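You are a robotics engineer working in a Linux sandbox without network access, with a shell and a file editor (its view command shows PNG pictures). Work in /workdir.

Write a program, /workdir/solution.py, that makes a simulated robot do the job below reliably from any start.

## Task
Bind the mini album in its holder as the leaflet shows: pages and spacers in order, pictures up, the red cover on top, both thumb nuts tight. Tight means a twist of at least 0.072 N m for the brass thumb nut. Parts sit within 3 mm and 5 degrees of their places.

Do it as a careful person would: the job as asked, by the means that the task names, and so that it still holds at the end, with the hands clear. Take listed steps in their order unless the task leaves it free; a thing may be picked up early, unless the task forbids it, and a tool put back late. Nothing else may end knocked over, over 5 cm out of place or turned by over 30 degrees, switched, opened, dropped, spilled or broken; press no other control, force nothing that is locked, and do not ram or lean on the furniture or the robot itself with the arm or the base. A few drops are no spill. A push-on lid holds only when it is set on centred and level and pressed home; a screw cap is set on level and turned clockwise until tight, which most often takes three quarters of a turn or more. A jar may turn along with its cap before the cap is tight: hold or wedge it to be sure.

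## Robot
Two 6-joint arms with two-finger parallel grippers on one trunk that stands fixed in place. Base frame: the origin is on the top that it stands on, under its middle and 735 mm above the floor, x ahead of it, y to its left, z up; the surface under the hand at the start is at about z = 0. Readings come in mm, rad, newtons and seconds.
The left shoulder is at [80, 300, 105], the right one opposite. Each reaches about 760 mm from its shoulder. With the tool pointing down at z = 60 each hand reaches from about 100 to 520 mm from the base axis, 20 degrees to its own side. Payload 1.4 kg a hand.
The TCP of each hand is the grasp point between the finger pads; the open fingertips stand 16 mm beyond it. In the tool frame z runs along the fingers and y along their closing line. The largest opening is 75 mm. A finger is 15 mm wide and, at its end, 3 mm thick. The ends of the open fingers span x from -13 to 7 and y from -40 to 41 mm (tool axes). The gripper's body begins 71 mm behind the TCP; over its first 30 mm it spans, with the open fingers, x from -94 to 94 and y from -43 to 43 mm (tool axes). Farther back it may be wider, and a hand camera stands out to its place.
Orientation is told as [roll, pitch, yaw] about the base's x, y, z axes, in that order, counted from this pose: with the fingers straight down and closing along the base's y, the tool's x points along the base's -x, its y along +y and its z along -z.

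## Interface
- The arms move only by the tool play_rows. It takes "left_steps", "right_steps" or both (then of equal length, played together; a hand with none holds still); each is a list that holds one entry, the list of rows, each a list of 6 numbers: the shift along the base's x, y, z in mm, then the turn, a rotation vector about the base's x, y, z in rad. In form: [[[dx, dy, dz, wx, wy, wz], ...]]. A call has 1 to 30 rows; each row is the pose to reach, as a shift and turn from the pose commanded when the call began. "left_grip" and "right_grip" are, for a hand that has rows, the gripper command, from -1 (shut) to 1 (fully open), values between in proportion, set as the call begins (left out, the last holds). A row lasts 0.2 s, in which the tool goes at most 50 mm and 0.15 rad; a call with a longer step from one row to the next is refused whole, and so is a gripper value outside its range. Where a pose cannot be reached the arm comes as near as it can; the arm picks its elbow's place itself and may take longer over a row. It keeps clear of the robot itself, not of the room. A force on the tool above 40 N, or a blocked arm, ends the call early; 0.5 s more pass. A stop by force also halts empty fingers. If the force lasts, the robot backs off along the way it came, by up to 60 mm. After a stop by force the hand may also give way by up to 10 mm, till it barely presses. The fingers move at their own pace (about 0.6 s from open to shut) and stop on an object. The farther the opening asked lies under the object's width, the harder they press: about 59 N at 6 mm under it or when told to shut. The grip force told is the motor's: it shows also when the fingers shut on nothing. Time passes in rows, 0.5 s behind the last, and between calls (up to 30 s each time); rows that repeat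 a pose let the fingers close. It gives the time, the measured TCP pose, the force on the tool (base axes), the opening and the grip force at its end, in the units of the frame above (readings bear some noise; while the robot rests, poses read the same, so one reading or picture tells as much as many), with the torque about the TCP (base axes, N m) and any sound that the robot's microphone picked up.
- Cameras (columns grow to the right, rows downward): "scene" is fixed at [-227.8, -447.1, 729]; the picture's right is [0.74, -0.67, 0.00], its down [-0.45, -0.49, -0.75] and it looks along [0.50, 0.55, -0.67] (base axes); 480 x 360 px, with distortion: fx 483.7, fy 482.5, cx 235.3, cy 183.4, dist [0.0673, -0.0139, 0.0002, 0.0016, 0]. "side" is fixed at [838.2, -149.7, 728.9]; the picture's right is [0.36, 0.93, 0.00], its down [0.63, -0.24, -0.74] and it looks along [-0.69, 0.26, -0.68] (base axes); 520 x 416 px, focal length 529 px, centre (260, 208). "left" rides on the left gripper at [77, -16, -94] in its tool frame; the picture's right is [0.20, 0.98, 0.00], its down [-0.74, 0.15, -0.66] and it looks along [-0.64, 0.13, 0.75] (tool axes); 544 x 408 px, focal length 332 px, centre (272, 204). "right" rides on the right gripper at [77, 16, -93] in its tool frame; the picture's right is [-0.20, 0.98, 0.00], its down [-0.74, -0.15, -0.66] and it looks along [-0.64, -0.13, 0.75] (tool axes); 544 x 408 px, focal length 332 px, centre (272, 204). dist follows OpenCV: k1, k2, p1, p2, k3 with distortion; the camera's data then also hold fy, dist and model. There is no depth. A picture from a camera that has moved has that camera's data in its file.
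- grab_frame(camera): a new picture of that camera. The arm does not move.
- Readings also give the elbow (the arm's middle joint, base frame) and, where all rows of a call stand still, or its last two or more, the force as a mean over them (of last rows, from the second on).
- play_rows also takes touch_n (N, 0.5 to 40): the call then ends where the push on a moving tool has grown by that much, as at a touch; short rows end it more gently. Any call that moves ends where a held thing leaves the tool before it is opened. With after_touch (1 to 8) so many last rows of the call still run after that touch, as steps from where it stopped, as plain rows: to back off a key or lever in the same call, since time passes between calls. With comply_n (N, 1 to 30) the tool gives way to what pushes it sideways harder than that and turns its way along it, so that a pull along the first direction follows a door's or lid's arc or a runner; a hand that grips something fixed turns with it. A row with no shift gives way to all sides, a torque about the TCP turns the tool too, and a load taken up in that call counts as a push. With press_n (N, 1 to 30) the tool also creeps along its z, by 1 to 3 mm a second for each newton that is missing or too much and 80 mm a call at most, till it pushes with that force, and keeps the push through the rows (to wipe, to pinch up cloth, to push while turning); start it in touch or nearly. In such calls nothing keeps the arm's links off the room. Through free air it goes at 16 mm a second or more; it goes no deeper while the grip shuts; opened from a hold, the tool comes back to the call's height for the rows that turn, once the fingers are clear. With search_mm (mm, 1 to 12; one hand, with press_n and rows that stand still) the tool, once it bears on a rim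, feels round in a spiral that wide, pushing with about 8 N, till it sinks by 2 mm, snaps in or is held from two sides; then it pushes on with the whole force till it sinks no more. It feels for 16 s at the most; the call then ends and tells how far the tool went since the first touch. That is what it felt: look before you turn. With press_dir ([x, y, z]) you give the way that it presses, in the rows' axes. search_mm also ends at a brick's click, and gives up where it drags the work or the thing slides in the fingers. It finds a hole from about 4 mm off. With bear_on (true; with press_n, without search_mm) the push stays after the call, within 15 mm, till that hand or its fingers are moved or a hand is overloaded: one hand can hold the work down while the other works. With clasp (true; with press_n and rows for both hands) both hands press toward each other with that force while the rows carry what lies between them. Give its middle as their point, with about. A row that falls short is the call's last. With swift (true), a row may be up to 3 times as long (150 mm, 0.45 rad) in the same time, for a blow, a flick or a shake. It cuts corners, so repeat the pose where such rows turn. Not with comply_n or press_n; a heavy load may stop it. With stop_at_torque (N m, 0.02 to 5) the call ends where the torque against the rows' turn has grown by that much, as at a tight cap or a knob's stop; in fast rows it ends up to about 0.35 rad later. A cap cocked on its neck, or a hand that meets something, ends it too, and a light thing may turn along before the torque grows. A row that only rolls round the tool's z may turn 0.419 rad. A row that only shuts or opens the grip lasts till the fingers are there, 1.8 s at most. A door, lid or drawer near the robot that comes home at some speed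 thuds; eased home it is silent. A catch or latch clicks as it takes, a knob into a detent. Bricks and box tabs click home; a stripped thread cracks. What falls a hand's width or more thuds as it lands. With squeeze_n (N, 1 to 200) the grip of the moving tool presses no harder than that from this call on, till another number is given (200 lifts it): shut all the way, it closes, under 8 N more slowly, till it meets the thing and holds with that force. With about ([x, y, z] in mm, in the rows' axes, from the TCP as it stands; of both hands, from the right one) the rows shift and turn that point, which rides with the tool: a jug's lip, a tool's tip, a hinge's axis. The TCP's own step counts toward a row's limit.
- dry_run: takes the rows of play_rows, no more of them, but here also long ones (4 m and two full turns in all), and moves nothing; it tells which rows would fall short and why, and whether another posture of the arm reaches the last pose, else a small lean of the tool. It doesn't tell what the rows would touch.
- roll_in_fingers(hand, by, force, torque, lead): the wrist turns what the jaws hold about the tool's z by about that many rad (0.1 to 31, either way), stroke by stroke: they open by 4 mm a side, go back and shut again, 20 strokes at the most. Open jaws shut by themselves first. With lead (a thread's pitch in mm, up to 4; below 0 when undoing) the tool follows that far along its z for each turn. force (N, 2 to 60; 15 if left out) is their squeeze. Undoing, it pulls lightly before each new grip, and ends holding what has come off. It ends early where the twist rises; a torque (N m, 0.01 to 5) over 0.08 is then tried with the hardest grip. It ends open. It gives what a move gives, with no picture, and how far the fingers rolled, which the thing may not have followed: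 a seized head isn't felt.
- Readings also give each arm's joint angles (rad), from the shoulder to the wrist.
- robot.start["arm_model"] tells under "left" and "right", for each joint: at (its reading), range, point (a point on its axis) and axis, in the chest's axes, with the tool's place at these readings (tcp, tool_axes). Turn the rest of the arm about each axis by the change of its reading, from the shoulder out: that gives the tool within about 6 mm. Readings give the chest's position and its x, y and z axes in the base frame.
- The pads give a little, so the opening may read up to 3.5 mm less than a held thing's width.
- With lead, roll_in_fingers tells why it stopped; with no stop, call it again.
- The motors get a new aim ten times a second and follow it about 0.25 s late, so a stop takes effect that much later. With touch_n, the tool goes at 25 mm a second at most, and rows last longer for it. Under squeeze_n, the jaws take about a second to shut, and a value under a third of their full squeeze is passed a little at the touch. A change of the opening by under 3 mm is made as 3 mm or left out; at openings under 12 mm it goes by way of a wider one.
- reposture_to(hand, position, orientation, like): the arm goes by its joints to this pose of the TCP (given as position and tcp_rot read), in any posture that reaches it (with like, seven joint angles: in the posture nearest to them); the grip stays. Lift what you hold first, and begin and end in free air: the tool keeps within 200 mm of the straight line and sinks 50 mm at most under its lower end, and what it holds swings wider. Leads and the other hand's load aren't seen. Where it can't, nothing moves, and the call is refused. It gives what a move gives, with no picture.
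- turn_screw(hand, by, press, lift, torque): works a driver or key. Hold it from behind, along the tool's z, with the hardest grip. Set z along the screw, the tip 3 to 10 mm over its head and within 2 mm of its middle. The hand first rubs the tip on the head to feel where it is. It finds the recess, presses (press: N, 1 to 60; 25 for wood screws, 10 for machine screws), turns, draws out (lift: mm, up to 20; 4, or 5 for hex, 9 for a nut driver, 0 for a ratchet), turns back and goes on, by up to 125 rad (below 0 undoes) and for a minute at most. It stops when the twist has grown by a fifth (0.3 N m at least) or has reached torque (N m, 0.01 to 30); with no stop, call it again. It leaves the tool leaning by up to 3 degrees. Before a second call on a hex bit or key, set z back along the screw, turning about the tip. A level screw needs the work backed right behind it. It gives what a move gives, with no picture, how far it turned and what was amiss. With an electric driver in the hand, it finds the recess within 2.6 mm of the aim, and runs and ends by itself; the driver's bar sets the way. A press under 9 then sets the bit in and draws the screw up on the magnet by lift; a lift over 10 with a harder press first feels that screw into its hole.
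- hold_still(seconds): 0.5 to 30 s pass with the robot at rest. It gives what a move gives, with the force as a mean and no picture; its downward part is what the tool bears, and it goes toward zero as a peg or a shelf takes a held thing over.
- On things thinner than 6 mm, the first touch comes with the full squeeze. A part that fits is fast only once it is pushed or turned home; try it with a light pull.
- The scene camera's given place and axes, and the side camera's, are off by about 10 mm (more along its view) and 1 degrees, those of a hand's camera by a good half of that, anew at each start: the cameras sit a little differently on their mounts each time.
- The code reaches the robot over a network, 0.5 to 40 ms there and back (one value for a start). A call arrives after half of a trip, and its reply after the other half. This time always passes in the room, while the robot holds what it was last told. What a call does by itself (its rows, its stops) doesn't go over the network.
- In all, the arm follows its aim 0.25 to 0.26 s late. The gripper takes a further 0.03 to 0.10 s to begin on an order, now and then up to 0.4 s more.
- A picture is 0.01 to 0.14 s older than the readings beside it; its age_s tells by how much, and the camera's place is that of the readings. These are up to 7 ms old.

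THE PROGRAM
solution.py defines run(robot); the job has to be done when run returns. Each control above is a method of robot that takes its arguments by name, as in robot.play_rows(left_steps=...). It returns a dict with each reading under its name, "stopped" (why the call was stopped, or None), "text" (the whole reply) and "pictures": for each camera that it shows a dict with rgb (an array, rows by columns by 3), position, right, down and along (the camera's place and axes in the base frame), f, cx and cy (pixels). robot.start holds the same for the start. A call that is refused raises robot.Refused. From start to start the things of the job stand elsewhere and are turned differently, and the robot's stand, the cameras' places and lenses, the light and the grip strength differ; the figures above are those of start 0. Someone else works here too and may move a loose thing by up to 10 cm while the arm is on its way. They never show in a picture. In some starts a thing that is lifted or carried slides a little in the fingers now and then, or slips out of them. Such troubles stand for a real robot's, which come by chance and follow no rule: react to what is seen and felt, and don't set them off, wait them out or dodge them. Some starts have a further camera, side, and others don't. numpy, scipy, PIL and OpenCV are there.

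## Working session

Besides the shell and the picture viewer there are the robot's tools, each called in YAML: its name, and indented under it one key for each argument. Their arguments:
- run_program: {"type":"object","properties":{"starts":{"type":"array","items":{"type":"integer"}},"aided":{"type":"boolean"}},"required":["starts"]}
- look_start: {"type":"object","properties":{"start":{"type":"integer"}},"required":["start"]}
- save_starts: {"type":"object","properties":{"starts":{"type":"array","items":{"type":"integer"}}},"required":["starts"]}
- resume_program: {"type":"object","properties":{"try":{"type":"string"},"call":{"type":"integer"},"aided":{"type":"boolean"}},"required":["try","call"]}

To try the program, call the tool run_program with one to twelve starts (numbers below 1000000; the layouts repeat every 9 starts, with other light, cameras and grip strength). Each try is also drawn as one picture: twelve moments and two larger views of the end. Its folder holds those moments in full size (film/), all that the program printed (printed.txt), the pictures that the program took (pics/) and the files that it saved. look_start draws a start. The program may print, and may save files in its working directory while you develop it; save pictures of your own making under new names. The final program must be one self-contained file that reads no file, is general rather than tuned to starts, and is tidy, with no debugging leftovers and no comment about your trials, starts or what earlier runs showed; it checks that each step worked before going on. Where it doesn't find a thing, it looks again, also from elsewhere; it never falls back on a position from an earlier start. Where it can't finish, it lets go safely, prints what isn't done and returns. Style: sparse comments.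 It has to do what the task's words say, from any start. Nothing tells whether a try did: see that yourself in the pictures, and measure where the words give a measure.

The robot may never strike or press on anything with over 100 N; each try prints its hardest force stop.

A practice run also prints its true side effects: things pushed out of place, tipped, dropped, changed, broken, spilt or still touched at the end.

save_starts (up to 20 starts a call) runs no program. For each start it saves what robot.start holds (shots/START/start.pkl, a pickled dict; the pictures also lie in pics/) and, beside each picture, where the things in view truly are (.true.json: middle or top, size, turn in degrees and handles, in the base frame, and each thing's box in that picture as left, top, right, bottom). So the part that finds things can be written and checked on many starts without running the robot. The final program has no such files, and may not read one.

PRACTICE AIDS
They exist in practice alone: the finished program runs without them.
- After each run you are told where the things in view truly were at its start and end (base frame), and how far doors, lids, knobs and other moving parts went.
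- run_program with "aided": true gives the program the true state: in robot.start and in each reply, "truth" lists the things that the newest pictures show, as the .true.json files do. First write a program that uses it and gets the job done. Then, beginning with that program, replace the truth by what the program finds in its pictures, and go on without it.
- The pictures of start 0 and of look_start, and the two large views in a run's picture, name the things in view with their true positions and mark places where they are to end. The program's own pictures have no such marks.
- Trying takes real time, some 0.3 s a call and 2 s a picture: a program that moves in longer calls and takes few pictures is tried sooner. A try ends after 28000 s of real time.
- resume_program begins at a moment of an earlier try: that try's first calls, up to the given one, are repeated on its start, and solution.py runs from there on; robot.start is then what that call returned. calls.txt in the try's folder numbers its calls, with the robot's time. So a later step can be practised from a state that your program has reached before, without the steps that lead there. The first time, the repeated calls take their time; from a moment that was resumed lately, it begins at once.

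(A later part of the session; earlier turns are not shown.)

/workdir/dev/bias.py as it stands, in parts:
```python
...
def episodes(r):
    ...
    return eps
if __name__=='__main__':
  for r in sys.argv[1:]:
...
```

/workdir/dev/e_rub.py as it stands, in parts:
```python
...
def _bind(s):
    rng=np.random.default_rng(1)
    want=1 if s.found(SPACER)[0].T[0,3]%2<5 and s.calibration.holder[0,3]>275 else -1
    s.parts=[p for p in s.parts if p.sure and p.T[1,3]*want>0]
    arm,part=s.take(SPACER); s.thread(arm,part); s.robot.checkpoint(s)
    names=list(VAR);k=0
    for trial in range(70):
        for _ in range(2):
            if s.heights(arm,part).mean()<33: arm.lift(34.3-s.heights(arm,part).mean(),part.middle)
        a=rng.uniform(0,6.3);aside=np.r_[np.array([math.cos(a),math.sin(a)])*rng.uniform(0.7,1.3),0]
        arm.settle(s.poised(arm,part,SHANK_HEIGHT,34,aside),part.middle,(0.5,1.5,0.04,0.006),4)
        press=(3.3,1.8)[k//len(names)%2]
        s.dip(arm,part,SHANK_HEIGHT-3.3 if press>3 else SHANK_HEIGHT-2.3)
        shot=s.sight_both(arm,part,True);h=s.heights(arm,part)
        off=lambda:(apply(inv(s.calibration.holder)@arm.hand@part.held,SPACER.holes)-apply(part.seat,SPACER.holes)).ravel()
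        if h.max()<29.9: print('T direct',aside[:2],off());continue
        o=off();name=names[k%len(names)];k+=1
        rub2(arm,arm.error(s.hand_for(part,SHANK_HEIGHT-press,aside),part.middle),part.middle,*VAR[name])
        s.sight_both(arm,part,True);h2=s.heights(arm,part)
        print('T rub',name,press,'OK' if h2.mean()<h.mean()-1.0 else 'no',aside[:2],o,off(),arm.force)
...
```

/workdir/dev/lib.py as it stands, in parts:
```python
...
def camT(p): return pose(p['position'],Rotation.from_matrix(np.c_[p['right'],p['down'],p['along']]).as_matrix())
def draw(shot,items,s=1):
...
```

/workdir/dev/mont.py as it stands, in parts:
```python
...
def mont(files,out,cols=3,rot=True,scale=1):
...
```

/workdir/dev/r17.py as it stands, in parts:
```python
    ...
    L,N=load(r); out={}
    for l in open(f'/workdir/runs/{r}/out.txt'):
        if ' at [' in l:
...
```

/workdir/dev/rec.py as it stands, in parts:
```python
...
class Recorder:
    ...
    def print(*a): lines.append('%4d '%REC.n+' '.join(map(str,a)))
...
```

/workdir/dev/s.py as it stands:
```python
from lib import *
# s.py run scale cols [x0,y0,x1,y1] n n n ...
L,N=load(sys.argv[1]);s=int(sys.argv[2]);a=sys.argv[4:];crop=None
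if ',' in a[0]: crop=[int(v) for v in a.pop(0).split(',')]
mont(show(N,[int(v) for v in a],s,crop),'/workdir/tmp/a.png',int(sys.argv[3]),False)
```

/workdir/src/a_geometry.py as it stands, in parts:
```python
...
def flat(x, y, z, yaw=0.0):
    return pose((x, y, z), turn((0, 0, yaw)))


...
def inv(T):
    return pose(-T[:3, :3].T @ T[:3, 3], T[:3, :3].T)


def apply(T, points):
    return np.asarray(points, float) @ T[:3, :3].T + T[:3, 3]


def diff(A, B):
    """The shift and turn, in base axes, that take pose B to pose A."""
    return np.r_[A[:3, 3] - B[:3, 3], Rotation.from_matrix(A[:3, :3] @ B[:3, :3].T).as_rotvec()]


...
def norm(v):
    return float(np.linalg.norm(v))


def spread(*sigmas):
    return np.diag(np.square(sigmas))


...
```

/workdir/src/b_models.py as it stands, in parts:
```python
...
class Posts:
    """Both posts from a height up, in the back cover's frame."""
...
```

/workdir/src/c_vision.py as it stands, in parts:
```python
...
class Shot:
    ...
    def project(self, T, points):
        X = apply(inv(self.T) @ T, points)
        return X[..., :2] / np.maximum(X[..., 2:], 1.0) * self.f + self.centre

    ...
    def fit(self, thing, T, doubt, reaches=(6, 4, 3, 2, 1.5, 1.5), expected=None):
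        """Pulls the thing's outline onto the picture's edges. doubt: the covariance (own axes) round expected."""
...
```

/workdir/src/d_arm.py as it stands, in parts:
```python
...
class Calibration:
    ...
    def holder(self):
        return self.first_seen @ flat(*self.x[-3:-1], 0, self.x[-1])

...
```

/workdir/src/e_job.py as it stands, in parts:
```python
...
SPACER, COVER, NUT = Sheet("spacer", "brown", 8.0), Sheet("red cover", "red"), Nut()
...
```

```bash
cd /workdir/dev && cat > b3.py <<'EOF'
from bias import *
for r in('026_start101','026_start102'):
    ep=episodes(r)[0]
    A=np.array([np.r_[e['n'],e['rel'][:3,3]-(0,21,3),e['true']-(0,21,1.5),Rotation.from_matrix(e['rel'][:3,:3]).as_rotvec()*1e3,e['holder']['fit'].support] for e in ep])
    print(r);print(A[:14].round(1))
    for y in np.unique(A[:,5]):
        s=A[:,5]==y
        if abs(y)<4: print(' true y',y,s.sum(),'est',A[s,2].mean().round(2),A[s,2].std().round(2))
    for y in np.unique(A[:,4]):
        s=A[:,4]==y
        if abs(y)<4: print(' true x',y,s.sum(),'est',A[s,1].mean().round(2),A[s,1].std().round(2))
    print([[t['centre'],t['tilt']] for e in ep[::12] for t in e['held']['truth'] if 'back cover' in t['name']])
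EOF
python3 b3.py; python3 s.py 026_start101 3 1 0,0,544,300 313
```

```text
026_start101
[[107.  -10.9 -44.8  54.3 -10.  -45.   54.5  -0.5  -3.8   5.4   1. ]
 [111.    1.3  -0.4  44.8   2.   -1.   43.5  31.3 -19.3   0.9   0.9]
 [114.    0.4   0.1  44.8   1.   -1.   43.5  32.8 -14.    1.3   0.9]
 [117.   -0.4  -0.1  33.3   0.   -1.   32.5   7.5  -1.3   1.3   0.9]
 [120.   -0.3  -0.1  33.5   0.   -1.   32.5   9.7  -0.1   1.3   0.9]
 [127.    5.3   1.3  33.7   1.    1.   32.5  20.8   2.1  -0.1   0.9]
 [134.   -1.7  -0.1  33.8  -1.   -1.   32.5  15.3  11.9  -1.    0.9]
 [141.   -0.7   1.2  33.9   0.    0.   32.5  17.1   5.9   2.2   0.9]
 [145.   -0.    0.1  33.8   1.   -1.   32.5  12.4   0.4   2.4   0.8]
 [149.    0.1   0.6  32.5   1.    0.   31.5  10.2   1.8   2.7   0.9]
 [151.    0.1   0.5  32.3   1.    0.   31.5   9.2   4.4   2.1   0.9]
 [153.    0.    0.6  32.2   1.    0.   31.5   6.7   7.4   1.7   1. ]
 [161.   -0.    0.4  30.7   1.   -1.   29.5   8.5   8.1   3.5   0.8]
 [168.   -0.2  -0.1  31.4   1.   -1.   30.5   6.5   5.9  -0.    0.8]]
 true y -1.0 126 est 0.45 0.32
 true y 0.0 21 est 1.14 0.45
 true y 1.0 2 est 1.87 0.58
 true x -1.0 9 est -0.85 0.43
 true x 0.0 47 est -0.24 1.01
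 true x 1.0 91 est 0.38 0.84
 true x 2.0 2 est 0.56 0.69
[[[242.0, 85.0, 36.0], 0], [[242.0, 85.0, 36.0], 0], [[242.0, 85.0, 36.0], 0], [[242.0, 85.0, 36.0], 0], [[242.0, 85.0, 36.0], 0], [[243.0, 85.0, 36.0], 0], [[242.0, 85.0, 36.0], 0], [[242.0, 85.0, 36.0], 0], [[242.0, 85.0, 36.0], 0], [[242.0, 85.0, 36.0], 0], [[242.0, 85.0, 36.0], 0], [[242.0, 84.0, 36.0], 0], [[243.0, 84.0, 36.0], 0]]
026_start102
[[102.  -13.5 -42.3  51.3 -13.  -42.   51.5   2.7   0.4  -2.8   0.9]
 [105.    0.7  -1.   45.5   1.   -1.   45.5 -41.9 -35.   -3.    1. ]
 [109.    0.7  -1.   45.4   1.   -1.   45.5 -43.7 -35.9  -0.2   1. ]
 [114.    0.8  -0.   45.4   1.    0.   45.5 -38.4 -38.2  -0.5   1. ]
 [117.   -1.2   1.1  33.6  -1.    1.   33.5 -13.3  -5.    0.3   1. ]
 [120.   -0.1   0.   33.7   1.    0.   33.5 -16.6 -12.6   0.4   1. ]
 [122.   -0.9   0.5  27.8   0.    0.   27.5  -4.5   3.    0.9   1. ]
 [129.   -0.2  -0.   31.2   1.    0.   31.5 -10.4   2.3  -0.2   1. ]
 [131.   -0.2   0.   31.2   1.    0.   31.5  -8.1   3.7  -0.1   1. ]
 [141.    0.5   1.   31.2   1.    1.   31.5   4.7  10.1   1.3   1. ]
 [143.    0.    0.9  31.4   1.    1.   31.5  10.    6.9   0.4   1. ]
 [148.   -0.    0.9  31.3   1.    1.   31.5  17.1  10.    1.3   1. ]
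 [150.    1.2   0.7  31.4   1.    1.   31.5  24.5  20.8   2.5   1. ]
 [157.    0.6   0.   26.6   0.    0.   26.5  22.4  34.6   1.1   1. ]]
 true y -1.0 17 est -0.78 0.22
 true y 0.0 56 est 0.11 0.34
 true y 1.0 37 est 0.84 0.16
 true x -1.0 42 est -0.56 0.39
 true x 0.0 41 est 0.04 0.65
 true x 1.0 27 est 0.59 0.45
[[[292.0, 85.0, 36.0], 0], [[292.0, 85.0, 36.0], 0], [[292.0, 85.0, 36.0], 0], [[292.0, 85.0, 36.0], 0], [[292.0, 85.0, 36.0], 0], [[292.0, 85.0, 36.0], 0], [[292.0, 85.0, 36.0], 0], [[292.0, 85.0, 36.0], 0], [[292.0, 85.0, 36.0], 0], [[292.0, 85.0, 36.0], 0]]
```

View /workdir/tmp/a.png

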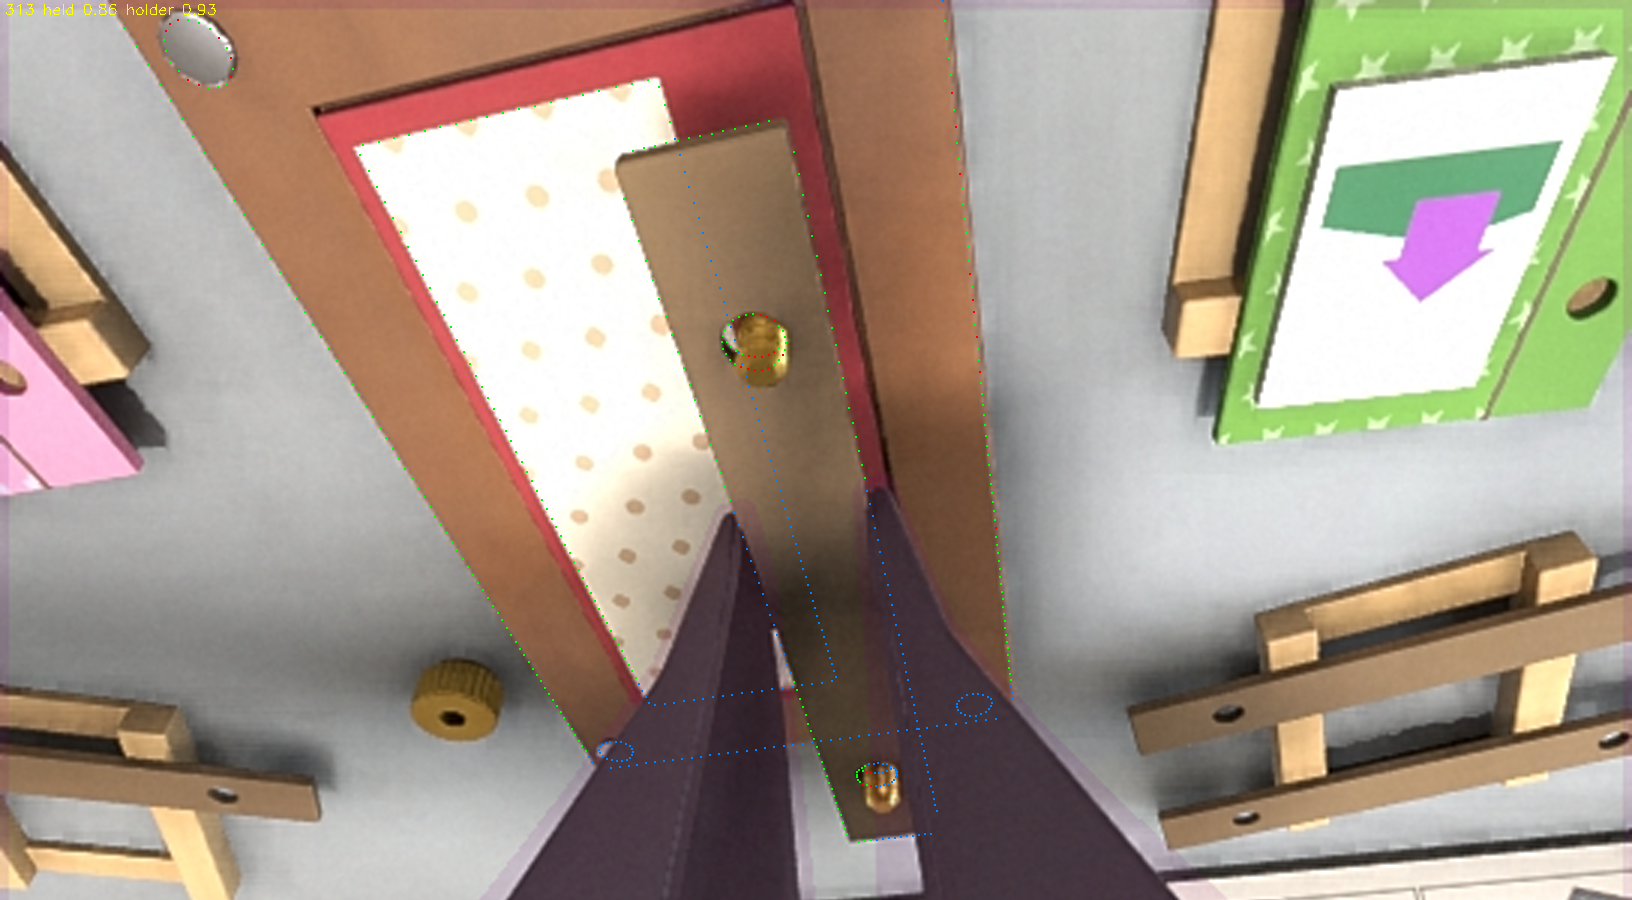

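```bash
cd /workdir/dev && cat > p3.py <<'EOF'
from bias import *
import re
def postfit(shot,holder,bare):
    posts=Posts(bare)
    starts=[holder@flat(x,y,0) for x in(-1.2,0,1.2) for y in(-1.4,-0.7,0,0.7,1.4)]
    fits=[shot.fit(posts,T,spread(0.8,0.8,0.02,0.001,0.001,0.003),(2,1.5,1.5),holder) for T in starts]
    return max(fits,key=lambda f:f.good.sum())
if __name__=='__main__':
  for r in('026_start101','026_start102'):
    ep={e['n']:e for e in episodes(r)[0]};ns=sorted(ep);R=[];ims=[]
    for l in open(f'/workdir/runs/{r}/out.txt'):
        n=int(l[:4]) if l[:4].strip().isdigit() else 0
        if 'T direct' in l: e=ep[n];ok=1
        elif 'T rub' in l: e=ep[ns[ns.index(n)-1]];ok=0
        else: continue
        h=e['holder'];sh=e['held']['shot'];H=sh.T@inv(h['shot'].T)@h['fit'].T
        holes=apply(e['rel'],SPACER.holes)
        f=postfit(sh,H,holes[:,2].max()+1);c=diff(inv(H)@f.T,np.eye(4))
        near=holes[holes[:,0].argmin()]
        R.append([e['n'],ok,f.support,*c[:2],*(near[:2]-(-40,21)-c[:2]),near[2]-3,*(e['true'][:2]-(0,21))])
    R=np.array(R);print(r)
    for ok in(0,1):
        S=R[R[:,1]==ok];print(ok,len(S),'support',np.percentile(S[:,2],[5,50]),'c',S[:,3:5].mean(0),S[:,3:5].std(0),'|d|',np.percentile(np.linalg.norm(S[:,5:7],axis=1),[5,25,50,75,95]))
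    print(R[:24].round(2))
EOF
python3 p3.py
```

```text
026_start101
0 58 support [0.56 0.78] c [-0.17  0.71] [0.21 0.25] |d| [0.25 0.52 0.76 1.02 1.6 ]
1 12 support [0.71 0.87] c [-0.06  0.74] [0.21 0.15] |d| [0.28 0.44 0.56 0.82 1.14]
[[219.     0.     0.93   0.41   0.51  -0.68  -0.29  30.43   1.    -1.  ]
 [229.     1.     1.     0.23   0.56  -0.45   0.4   28.9    1.     0.  ]
 [239.     0.     0.85   0.24   0.56  -0.24   1.09  31.53   1.     0.  ]
 [248.     1.     0.95   0.11   0.68  -0.82  -0.49  28.75   1.    -1.  ]
 [255.     0.     0.81   0.18   0.41  -1.02  -0.39  32.24   0.    -1.  ]
 [266.     0.     0.75   0.01   0.32  -0.44  -0.27  32.23   1.    -1.  ]
 [275.     1.     0.9    0.23   0.69  -0.44   0.28  28.52   1.     0.  ]
 [284.     1.     0.95   0.17   0.85  -1.17   0.22  27.8    0.     0.  ]
 [294.     0.     0.84  -0.43   0.36   0.71   0.68  32.04   1.     0.  ]
 [302.     0.     0.84  -0.49   0.61   1.43   0.68  32.19   1.     0.  ]
 [311.     0.     0.78  -0.12   0.31  -0.4   -0.11  32.09   1.    -1.  ]
 [319.     0.     0.81  -0.1    0.41  -0.46  -0.17  32.03   0.    -1.  ]
 [330.     1.     0.7   -0.23   0.47   0.26   0.01  29.4    1.    -1.  ]
 [339.     0.     0.9   -0.3    0.37   0.26  -0.17  31.87   1.    -1.  ]
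 [351.     1.     0.85   0.14   0.98  -0.18   0.24  28.36   1.     0.  ]
 [358.     0.     0.81  -0.04   0.3   -0.31  -0.1   32.97   1.    -1.  ]
 [369.     0.     0.78  -0.06   0.46  -0.45  -0.16  31.86   0.    -1.  ]
 [381.     0.     0.81  -0.05   0.52  -0.59  -0.16  31.79   0.    -1.  ]
 [393.     0.     0.73  -0.43   0.54   0.71  -0.23  30.75   1.    -1.  ]
 [403.     0.     0.7   -0.44   0.51   0.5   -0.4   33.17   1.    -1.  ]
 [416.     0.     0.89  -0.24   0.45   0.04  -0.02  32.17   1.    -1.  ]
 [428.     0.     0.85   0.08   0.7   -0.97  -0.47  31.42   0.    -1.  ]
 [439.     0.     0.73   0.17   0.8    0.99  -0.51  32.44   1.    -1.  ]
 [448.     0.     0.85   0.03   0.32  -1.02  -0.07  32.9    0.    -1.  ]]
026_start102
0 34 support [0.77 0.91] c [-0.1   0.21] [0.18 0.22] |d| [0.45 0.72 0.91 1.16 1.35]
1 36 support [0.77 0.84] c [-0.07  0.28] [0.21 0.24] |d| [0.11 0.34 0.55 0.79 1.06]
[[129.     0.     0.95  -0.25   0.36   0.04  -0.37  31.29   1.     0.  ]
 [141.     0.     0.95  -0.08   0.34   0.61   0.64  31.61   1.     1.  ]
 [148.     0.     0.95   0.41   0.21  -0.42   0.58  31.74   1.     1.  ]
 [157.     1.     0.95   0.32   0.29   0.28  -0.31  27.93   0.     0.  ]
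 [165.     0.     0.95   0.29   0.16  -1.09   0.2   32.12   0.     0.  ]
 [175.     1.     0.97   0.22   0.35  -0.88  -0.46  27.15   0.     0.  ]
 [184.     0.     0.95  -0.06   0.12  -0.44   0.87  31.14   0.     1.  ]
 [195.     0.     0.98   0.07   0.28  -0.92   0.72  31.29   0.     1.  ]
 [204.     0.     0.91   0.1    0.21   0.5    0.61  25.92   1.     1.  ]
 [212.     1.     0.9    0.19   0.43   0.35  -0.01  29.62   1.     1.  ]
 [219.     0.     0.94   0.13   0.33   0.24  -0.9   30.81   1.     0.  ]
 [231.     0.     0.92  -0.07   0.27   0.06   0.38  31.01  -1.     1.  ]
 [240.     1.     0.82  -0.04   0.31  -0.12   0.    27.01   0.     0.  ]
 [246.     1.     0.82  -0.07   0.4   -0.56  -0.41  28.11   0.     0.  ]
 [253.     0.     0.93  -0.12   0.36   1.56   0.57  30.8    1.     1.  ]
 [261.     1.     0.98   0.47   0.49  -1.05   0.32  27.53   0.     1.  ]
 [267.     1.     0.83  -0.17   0.44  -0.4   -0.33  27.97  -1.     0.  ]
 [275.     0.     0.89  -0.07  -0.23   0.16  -0.64  31.44  -1.    -1.  ]
 [283.     1.     0.9   -0.17  -0.08   0.86   0.52  28.69   0.     0.  ]
 [293.     0.     0.93  -0.05   0.37   0.92   0.36  30.73   0.     1.  ]
 [301.     0.     0.96   0.03  -0.01  -0.8   -0.17  30.84  -1.     0.  ]
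 [310.     0.     0.92  -0.13   0.15  -0.21  -0.71  27.2   -1.    -1.  ]
 [319.     1.     0.87  -0.08  -0.04  -0.32   0.08  26.91   0.     0.  ]
 [325.     1.     0.86  -0.17   0.37  -0.51   0.31  27.01  -1.     0.  ]]
```

```bash
cd /workdir/dev && cat > p4.py <<'EOF'
from p3 import *
ims=[]
for r,ns in(('026_start101',(311,319,339,416,284,351,239,302,117,145)),('026_start102',(219,275,141,184,157,240,120,117))):
    ep={e['n']:e for e in episodes(r)[0]}
    for n in ns:
        e=ep[n];h=e['holder'];sh=e['held']['shot'];H=sh.T@inv(h['shot'].T)@h['fit'].T
        holes=apply(e['rel'],SPACER.holes);bare=holes[:,2].max()+1
        f=postfit(sh,H,bare);c=diff(inv(H)@f.T,np.eye(4));near=holes[holes[:,0].argmin()]
        u,v=sh.project(H,[[-40,21,37]])[0].astype(int);w=22;s=6
        im=draw(sh,[(Posts(bare),f),(SPACER,e['held']['fit'])],s)[(v-w)*s:(v+w)*s,(u-w)*s:(u+w)*s].copy()
        cv2.putText(im,'%d %.2f d %.1f %.1f z%.1f'%(n,f.support,*(near[:2]-(-40,21)-c[:2]),near[2]-3),(4,14),0,0.5,(0,255,255),1);ims.append(im)
mont(ims,'/workdir/tmp/a.png',6,False)
EOF
python3 p4.py
```

```text
(no output)
```

View /workdir/tmp/a.png

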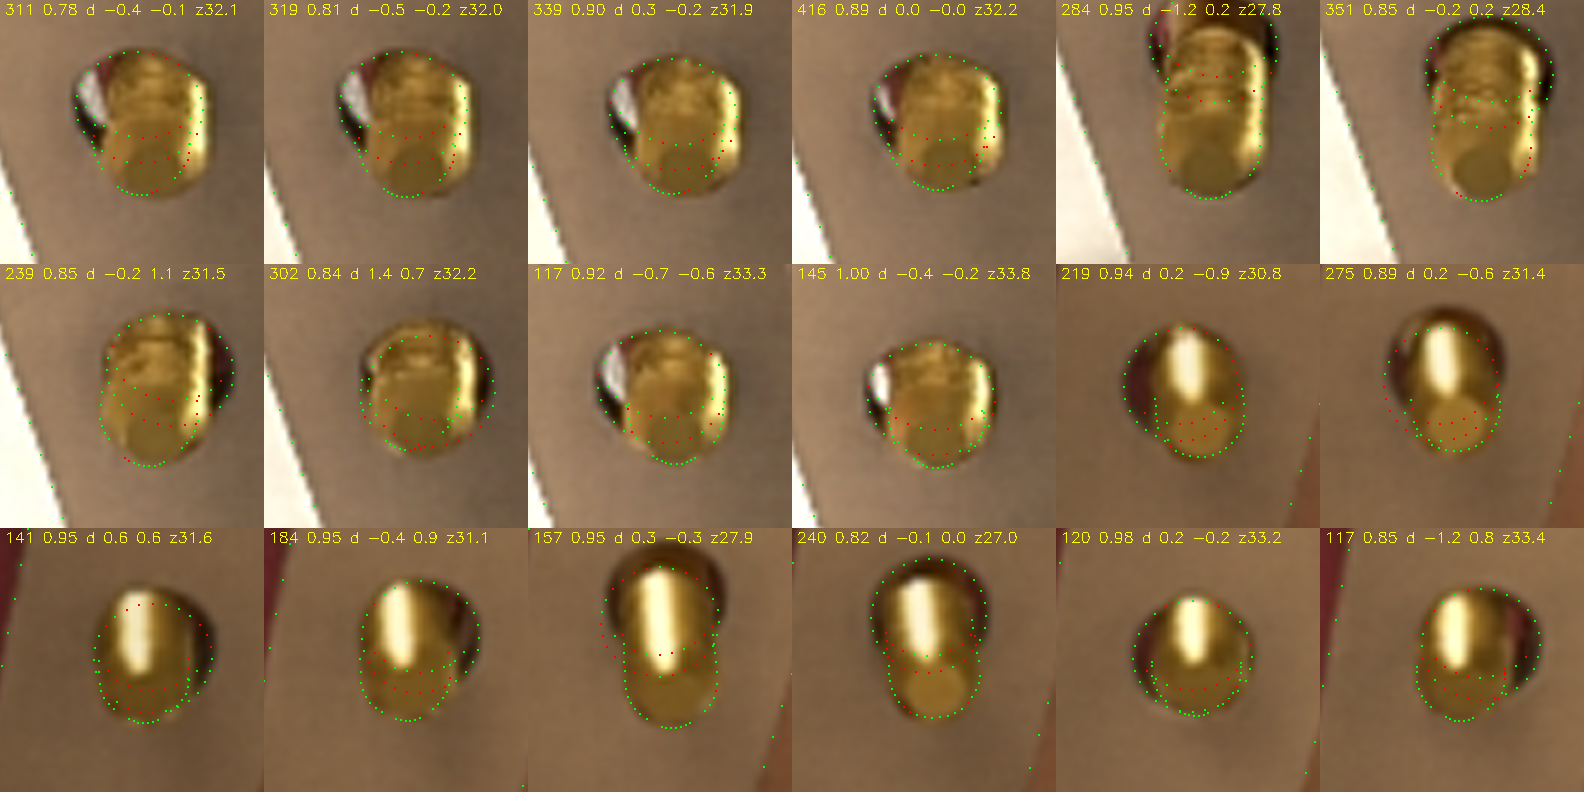

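```bash
cd /workdir/dev && cat > p5.py <<'EOF'
from bias import *
for r,which in(('026_start101',0),('025_start101',3),('025_start101',4),('022_start17',3)):
    ep=episodes(r)[which];print(r,ep[0]['held']['thing'].name,ep[0]['held']['arm'])
    for e in ep[:8]+ep[8::12]:
        h=e['holder'];cam=inv(h['fit'].T)@h['shot'].T;told=camT(h['pic'])
        d=diff(cam,told)
        I=h['fit'].information+np.diag([1e-4]*3+[1]*3);C=np.linalg.inv(I)
        f=h['shot'].fit(h['thing'],h['fit'].T,spread(3,3,3,.05,.05,.05),(2,1.5,1.5))
        print(e['n'],'corr',d[:3].round(1),(d[3:]*1e3).round(0),'sd',(np.sqrt(np.diag(C))*[1,1,1,1e3,1e3,1e3]).round(1),'free',(diff(inv(h['fit'].T)@f.T,np.eye(4))*[1,1,1,1e3,1e3,1e3]).round(1),'err',(e['rel'][:3,3]-(0,0,1.5)-e['true']).round(1))
EOF
python3 p5.py
```

```text
026_start101 spacer right
107 corr [-235.4  -84.1  -32.7] [-46. -35.  -6.] sd [0.2 0.1 0.4 9.8 3.9 1.9] free [ 0.1  0.1 -0.1 -6.4 -3.1 -0.3] err [-0.9  0.2 -0.2]
111 corr [-236.   -83.1  -33.3] [-48. -35.  -9.] sd [0.2 0.1 0.4 9.6 5.9 2.9] free [-0.   0.   0.1  1.4 -1.7  1.2] err [-0.7  0.6  1.3]
114 corr [-236.   -83.   -33.2] [-48. -35.  -8.] sd [ 0.2  0.1  0.4 11.1  5.5  2.7] free [ 0.  -0.  -0.1 -0.4 -0.9  0.4] err [-0.6  1.1  1.3]
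117 corr [-236.3  -82.6  -32.4] [-50. -36.  -6.] sd [ 0.2  0.2  0.5 12.3  5.6  2.9] free [-0.1 -0.3  0.7 26.  -3.4  3.2] err [-0.4  0.9  0.8]
120 corr [-236.5  -82.9  -32.7] [-50. -35.  -6.] sd [ 0.2  0.2  0.5 12.7  5.8  3. ] free [-0.2 -0.2  0.8 26.5 -1.4  2.1] err [-0.3  0.9  1. ]
127 corr [-232.8  -83.   -32.6] [-45. -36.  -5.] sd [ 0.2  0.2  0.5 13.3  5.4  2.9] free [  0.1   0.1  -0.5 -18.4   0.9  -0.7] err [4.3 0.3 1.2]
134 corr [-236.2  -82.7  -32.8] [-47. -37.  -7.] sd [ 0.2  0.2  0.4 11.2  6.4  3.4] free [-0.1 -0.   0.2  6.4  1.8 -0.6] err [-0.7  0.9  1.3]
141 corr [-236.8  -82.6  -32.6] [-49. -34.  -6.] sd [ 0.2  0.2  0.5 12.7  5.8  3. ] free [-0.1 -0.3  0.5 21.9 -4.7  3.7] err [-0.7  1.2  1.4]
145 corr [-236.9  -83.   -32.8] [-49. -33.  -4.] sd [ 0.2  0.2  0.5 13.4  6.1  3.2] free [-0.3 -0.3  1.2 33.6 -1.2  1.1] err [-1.   1.1  1.3]
209 corr [-238.   -82.2  -32.9] [-53. -33.  -4.] sd [ 0.2  0.2  0.6 18.3  6.2  3.5] free [-0.2 -0.2  1.  29.6 -3.7  2.2] err [-1.   1.7  0.9]
275 corr [-236.8  -81.8  -33. ] [-56. -35.  -7.] sd [ 0.2  0.2  0.5 15.7  6.3  3.5] free [-0.2 -0.1  0.9 23.2  0.4 -0.3] err [-1.2  1.   0.9]
342 corr [-237.6  -80.9  -32.9] [-60. -34.  -6.] sd [ 0.2  0.2  0.4 12.   6.3  3.4] free [-0.1 -0.1  0.4 13.7  1.7 -1.4] err [-0.4  1.6  0.8]
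416 corr [-236.6  -81.   -33.2] [-62. -35.  -7.] sd [ 0.2  0.2  0.5 15.4  6.3  3.4] free [-0.2 -0.2  0.8 25.9  0.3  0.5] err [-1.2  1.3  0.2]
482 corr [-237.4  -80.3  -33.3] [-65. -33.  -6.] sd [ 0.2  0.2  0.4 12.9  6.   3.2] free [-0.1 -0.1  0.5 18.1 -0.2  0.5] err [-0.7  1.7  0.6]
552 corr [-237.7  -80.1  -34. ] [-66. -34.  -6.] sd [ 0.1  0.2  0.4 10.6  5.7  3.1] free [-0.1 -0.1  0.3  9.5  2.4 -1.3] err [-0.5  1.   0.6]
615 corr [-236.6  -79.8  -33.3] [-67. -34.  -6.] sd [ 0.2  0.2  0.5 13.5  6.3  3.5] free [-0.2 -0.1  0.8 19.6  2.9 -1.8] err [-0.5  1.6  0.2]
682 corr [-237.1  -79.2  -33.8] [-70. -34.  -5.] sd [ 0.2  0.2  0.5 12.7  6.8  3.9] free [-0.2 -0.1  0.6 16.6  2.3 -1.2] err [-0.6  1.7 -0. ]
746 corr [-238.3  -79.3  -33.2] [-71. -33.  -4.] sd [ 0.1  0.2  0.5 12.4  5.9  3.3] free [-0.1 -0.1  0.5 15.   0.  -0.2] err [-0.6  1.9  0.5]
810 corr [-237.6  -79.6  -33.7] [-70. -32.  -6.] sd [ 0.1  0.2  0.4 10.   5.7  3.3] free [-0.   0.   0.2  3.8  0.8 -0.7] err [-0.5  2.3 -0.2]
894 corr [-236.3  -80.7  -35.1] [-71. -36.  -4.] sd [ 0.2  0.2  0.4 11.5  6.1  3.3] free [-0.1 -0.2  0.5 19.5  8.  -3.4] err [-0.3  1.2 -0.8]
025_start101 spacer right
222 corr [-235.5  -84.3  -32.8] [-45. -36.  -5.] sd [ 0.6  0.6  1.4 61.  17.2  6.2] free [ 0.1  0.1 -0.3 -1.7 -3.5  0.3] err [-0.7  0.2 -0.6]
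225 corr [-236.4  -83.8  -33.5] [-48. -37.  -7.] sd [ 0.3  0.2  0.6 19.5  5.7  3.2] free [ 0.1 -0.  -0.1  1.5  7.2 -2.9] err [-0.5  0.3  0.1]
232 corr [-236.4  -83.8  -33.9] [-46. -37.  -7.] sd [ 0.3  0.7  2.2 69.9  6.5  3.5] free [ 0.2  0.1 -0.1 -6.   3.7 -1.9] err [-1.3  0.6  0.4]
236 corr [-236.4  -83.7  -34. ] [-46. -39.  -7.] sd [ 0.3  0.3  0.8 26.9  5.5  3.1] free [ -0.1   0.1  -0.5 -13.3   7.7  -2.7] err [-1.4 -0.3  0.4]
239 corr [-236.3  -84.2  -33.5] [-46. -41.  -4.] sd [ 0.3  0.5  1.5 49.3  5.8  3. ] free [ 0.1  0.1 -0.4 -9.7  4.6 -2.4] err [-1.   0.2 -0.3]
241 corr [-236.7  -84.4  -33.7] [-46. -40.  -3.] sd [ 0.3  0.5  1.4 45.2  5.5  2.9] free [ 0.   0.  -0.2 -5.4  2.4 -1.4] err [-1.   0.2 -0.3]
243 corr [-236.8  -84.4  -34. ] [-46. -39.  -3.] sd [ 0.3  0.5  1.4 46.5  6.4  3.6] free [ 0.1 -0.2 -0.3  0.1  7.8 -4.9] err [-0.8  0.4 -0.3]
247 corr [-236.5  -84.2  -33.3] [-46. -39.  -4.] sd [ 0.3  0.5  1.3 42.2  7.1  4.2] free [ 0.2 -0.2 -0.5 -3.5 10.4 -6.5] err [-0.6  0.3 -0.5]
249 corr [-235.9  -84.7  -33.5] [-46. -41.  -4.] sd [ 0.3  0.5  1.4 44.9  6.7  3.9] free [ 0.  -0.1 -0.3 -4.3  7.2 -4. ] err [-0.7  0.5 -0.4]
285 corr [-236.6  -83.6  -32.2] [-46. -39.  -5.] sd [ 0.3  0.5  2.  60.4  5.9  3.3] free [-0.3 -0.  -0.1 -1.  -2.4  1.4] err [-1.1  1.3  0.7]
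340 corr [-237.3  -83.7  -32.8] [-45. -38.  -4.] sd [ 0.3  0.6  2.6 73.7  5.6  3.1] free [ 0.  -0.  -0.  -0.9 -2.7  1.4] err [-0.6  1.3  1.1]
025_start101 spacer right
401 corr [-235.6  -84.3  -32.8] [-46. -36.  -5.] sd [ 0.5  0.5  1.3 53.9 14.4  5.4] free [ 0.1  0.  -0.3  2.5 -2.3  0.6] err [-0.1  0.5 -0.3]
404 corr [-236.4  -83.7  -33.7] [-47. -38.  -7.] sd [ 0.4  0.6  2.  64.4  6.7  3.4] free [ 0.1 -0.1 -0.2  0.8  8.1 -3.1] err [-1.5  0.4  0.1]
407 corr [-235.8  -84.3  -33.5] [-46. -40.  -5.] sd [ 0.3  0.5  1.4 45.3  6.6  3.8] free [ 0.1 -0.1 -0.5 -6.3  8.1 -4.9] err [-1.   0.1  0.4]
409 corr [-236.5  -83.9  -33.4] [-46. -39.  -7.] sd [ 0.3  0.6  1.8 56.3  6.6  3.8] free [-0.  -0.1 -0.   2.9 -5.2  3.6] err [-1.5  0.9  1.6]
413 corr [-236.1  -84.1  -34.2] [-46. -38.  -7.] sd [ 0.2  0.5  1.3 43.4  7.7  4.6] free [ 0.2 -0.2 -0.5 -4.4 10.7 -6.9] err [-0.3 -0.1  0.7]
417 corr [-236.   -84.4  -33.1] [-46. -39.  -6.] sd [ 0.2  0.5  1.3 43.   7.9  4.8] free [ 0.1 -0.2 -0.5 -4.8  8.7 -5.3] err [-0.6  0.   0.3]
419 corr [-236.4  -83.7  -32.6] [-47. -39.  -6.] sd [ 0.3  0.5  1.9 56.8  6.1  3.7] free [ -0.2   0.1  -0.4 -11.4  -0.6  -0.1] err [-1.3  0.6  1.6]
022_start17 spacer right
216 corr [-234.6  -85.6  -31.6] [-19.  -6. -30.] sd [  7.6   1.6   3.2 125.4  57.1  21.2] free [ 0.   0.1 -0.1 -0.7 -2.2 -0. ] err [-0.8  0.7  0.3]
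221 corr [-234.7  -85.3  -32.5] [-20.  -6. -30.] sd [0.3 0.2 0.3 9.4 5.1 3.6] free [ 0.1 -0.2  0.1  8.5  8.3 -5.3] err [-0.4 -0.5 -0.2]
224 corr [-234.8  -85.3  -32.7] [-19.  -6. -30.] sd [0.3 0.2 0.3 9.8 5.  3.6] free [ 0.6 -0.1  0.1  5.1  7.  -4.3] err [ 0.1 -0.5 -0.1]
227 corr [-236.1  -84.4  -31. ] [-19.  -6. -30.] sd [ 0.2  0.4  1.4 43.1  5.1  2.9] free [ 0.  -0.1  0.2  6.9 -1.9  1.1] err [-1.2  0.7  1. ]
234 corr [-236.2  -84.7  -31.2] [-19.  -4. -29.] sd [ 0.3  0.5  1.8 54.9  4.9  2.7] free [ 0.  -0.   0.   0.8 -2.   0.9] err [-0.7  0.3  1.1]
242 corr [-236.2  -84.5  -31.2] [-19.  -5. -31.] sd [ 0.3  0.6  2.  60.6  4.7  2.6] free [ 0.1 -0.  -0.  -0.1 -0.5  0.5] err [-1.4  0.4  1.5]
249 corr [-236.2  -84.8  -31.4] [-19.  -5. -30.] sd [ 0.5  0.4  1.4 44.2  4.7  2.6] free [ 0.1 -0.   0.1  3.  -0.7  0.3] err [-0.9  0.8  1.4]
251 corr [-236.8  -84.7  -31.2] [-19.  -4. -30.] sd [ 0.5  0.4  1.3 39.1  4.5  2.5] free [ 0.1 -0.   0.   1.3 -0.8  0.3] err [-1.2  0.8  1.5]
253 corr [-236.3  -84.6  -31. ] [-18.  -3. -31.] sd [ 0.3  0.5  1.6 49.8  4.9  2.7] free [-0.   0.  -0.  -1.9 -2.9  1.5] err [-1.5  0.7  1.4]
296 corr [-236.   -84.4  -30.7] [-19.  -4. -31.] sd [ 0.3  0.5  1.7 50.1  4.6  2.6] free [-0.   0.  -0.1 -2.9 -0.6  0.3] err [-1.3  0.8  0.9]
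```

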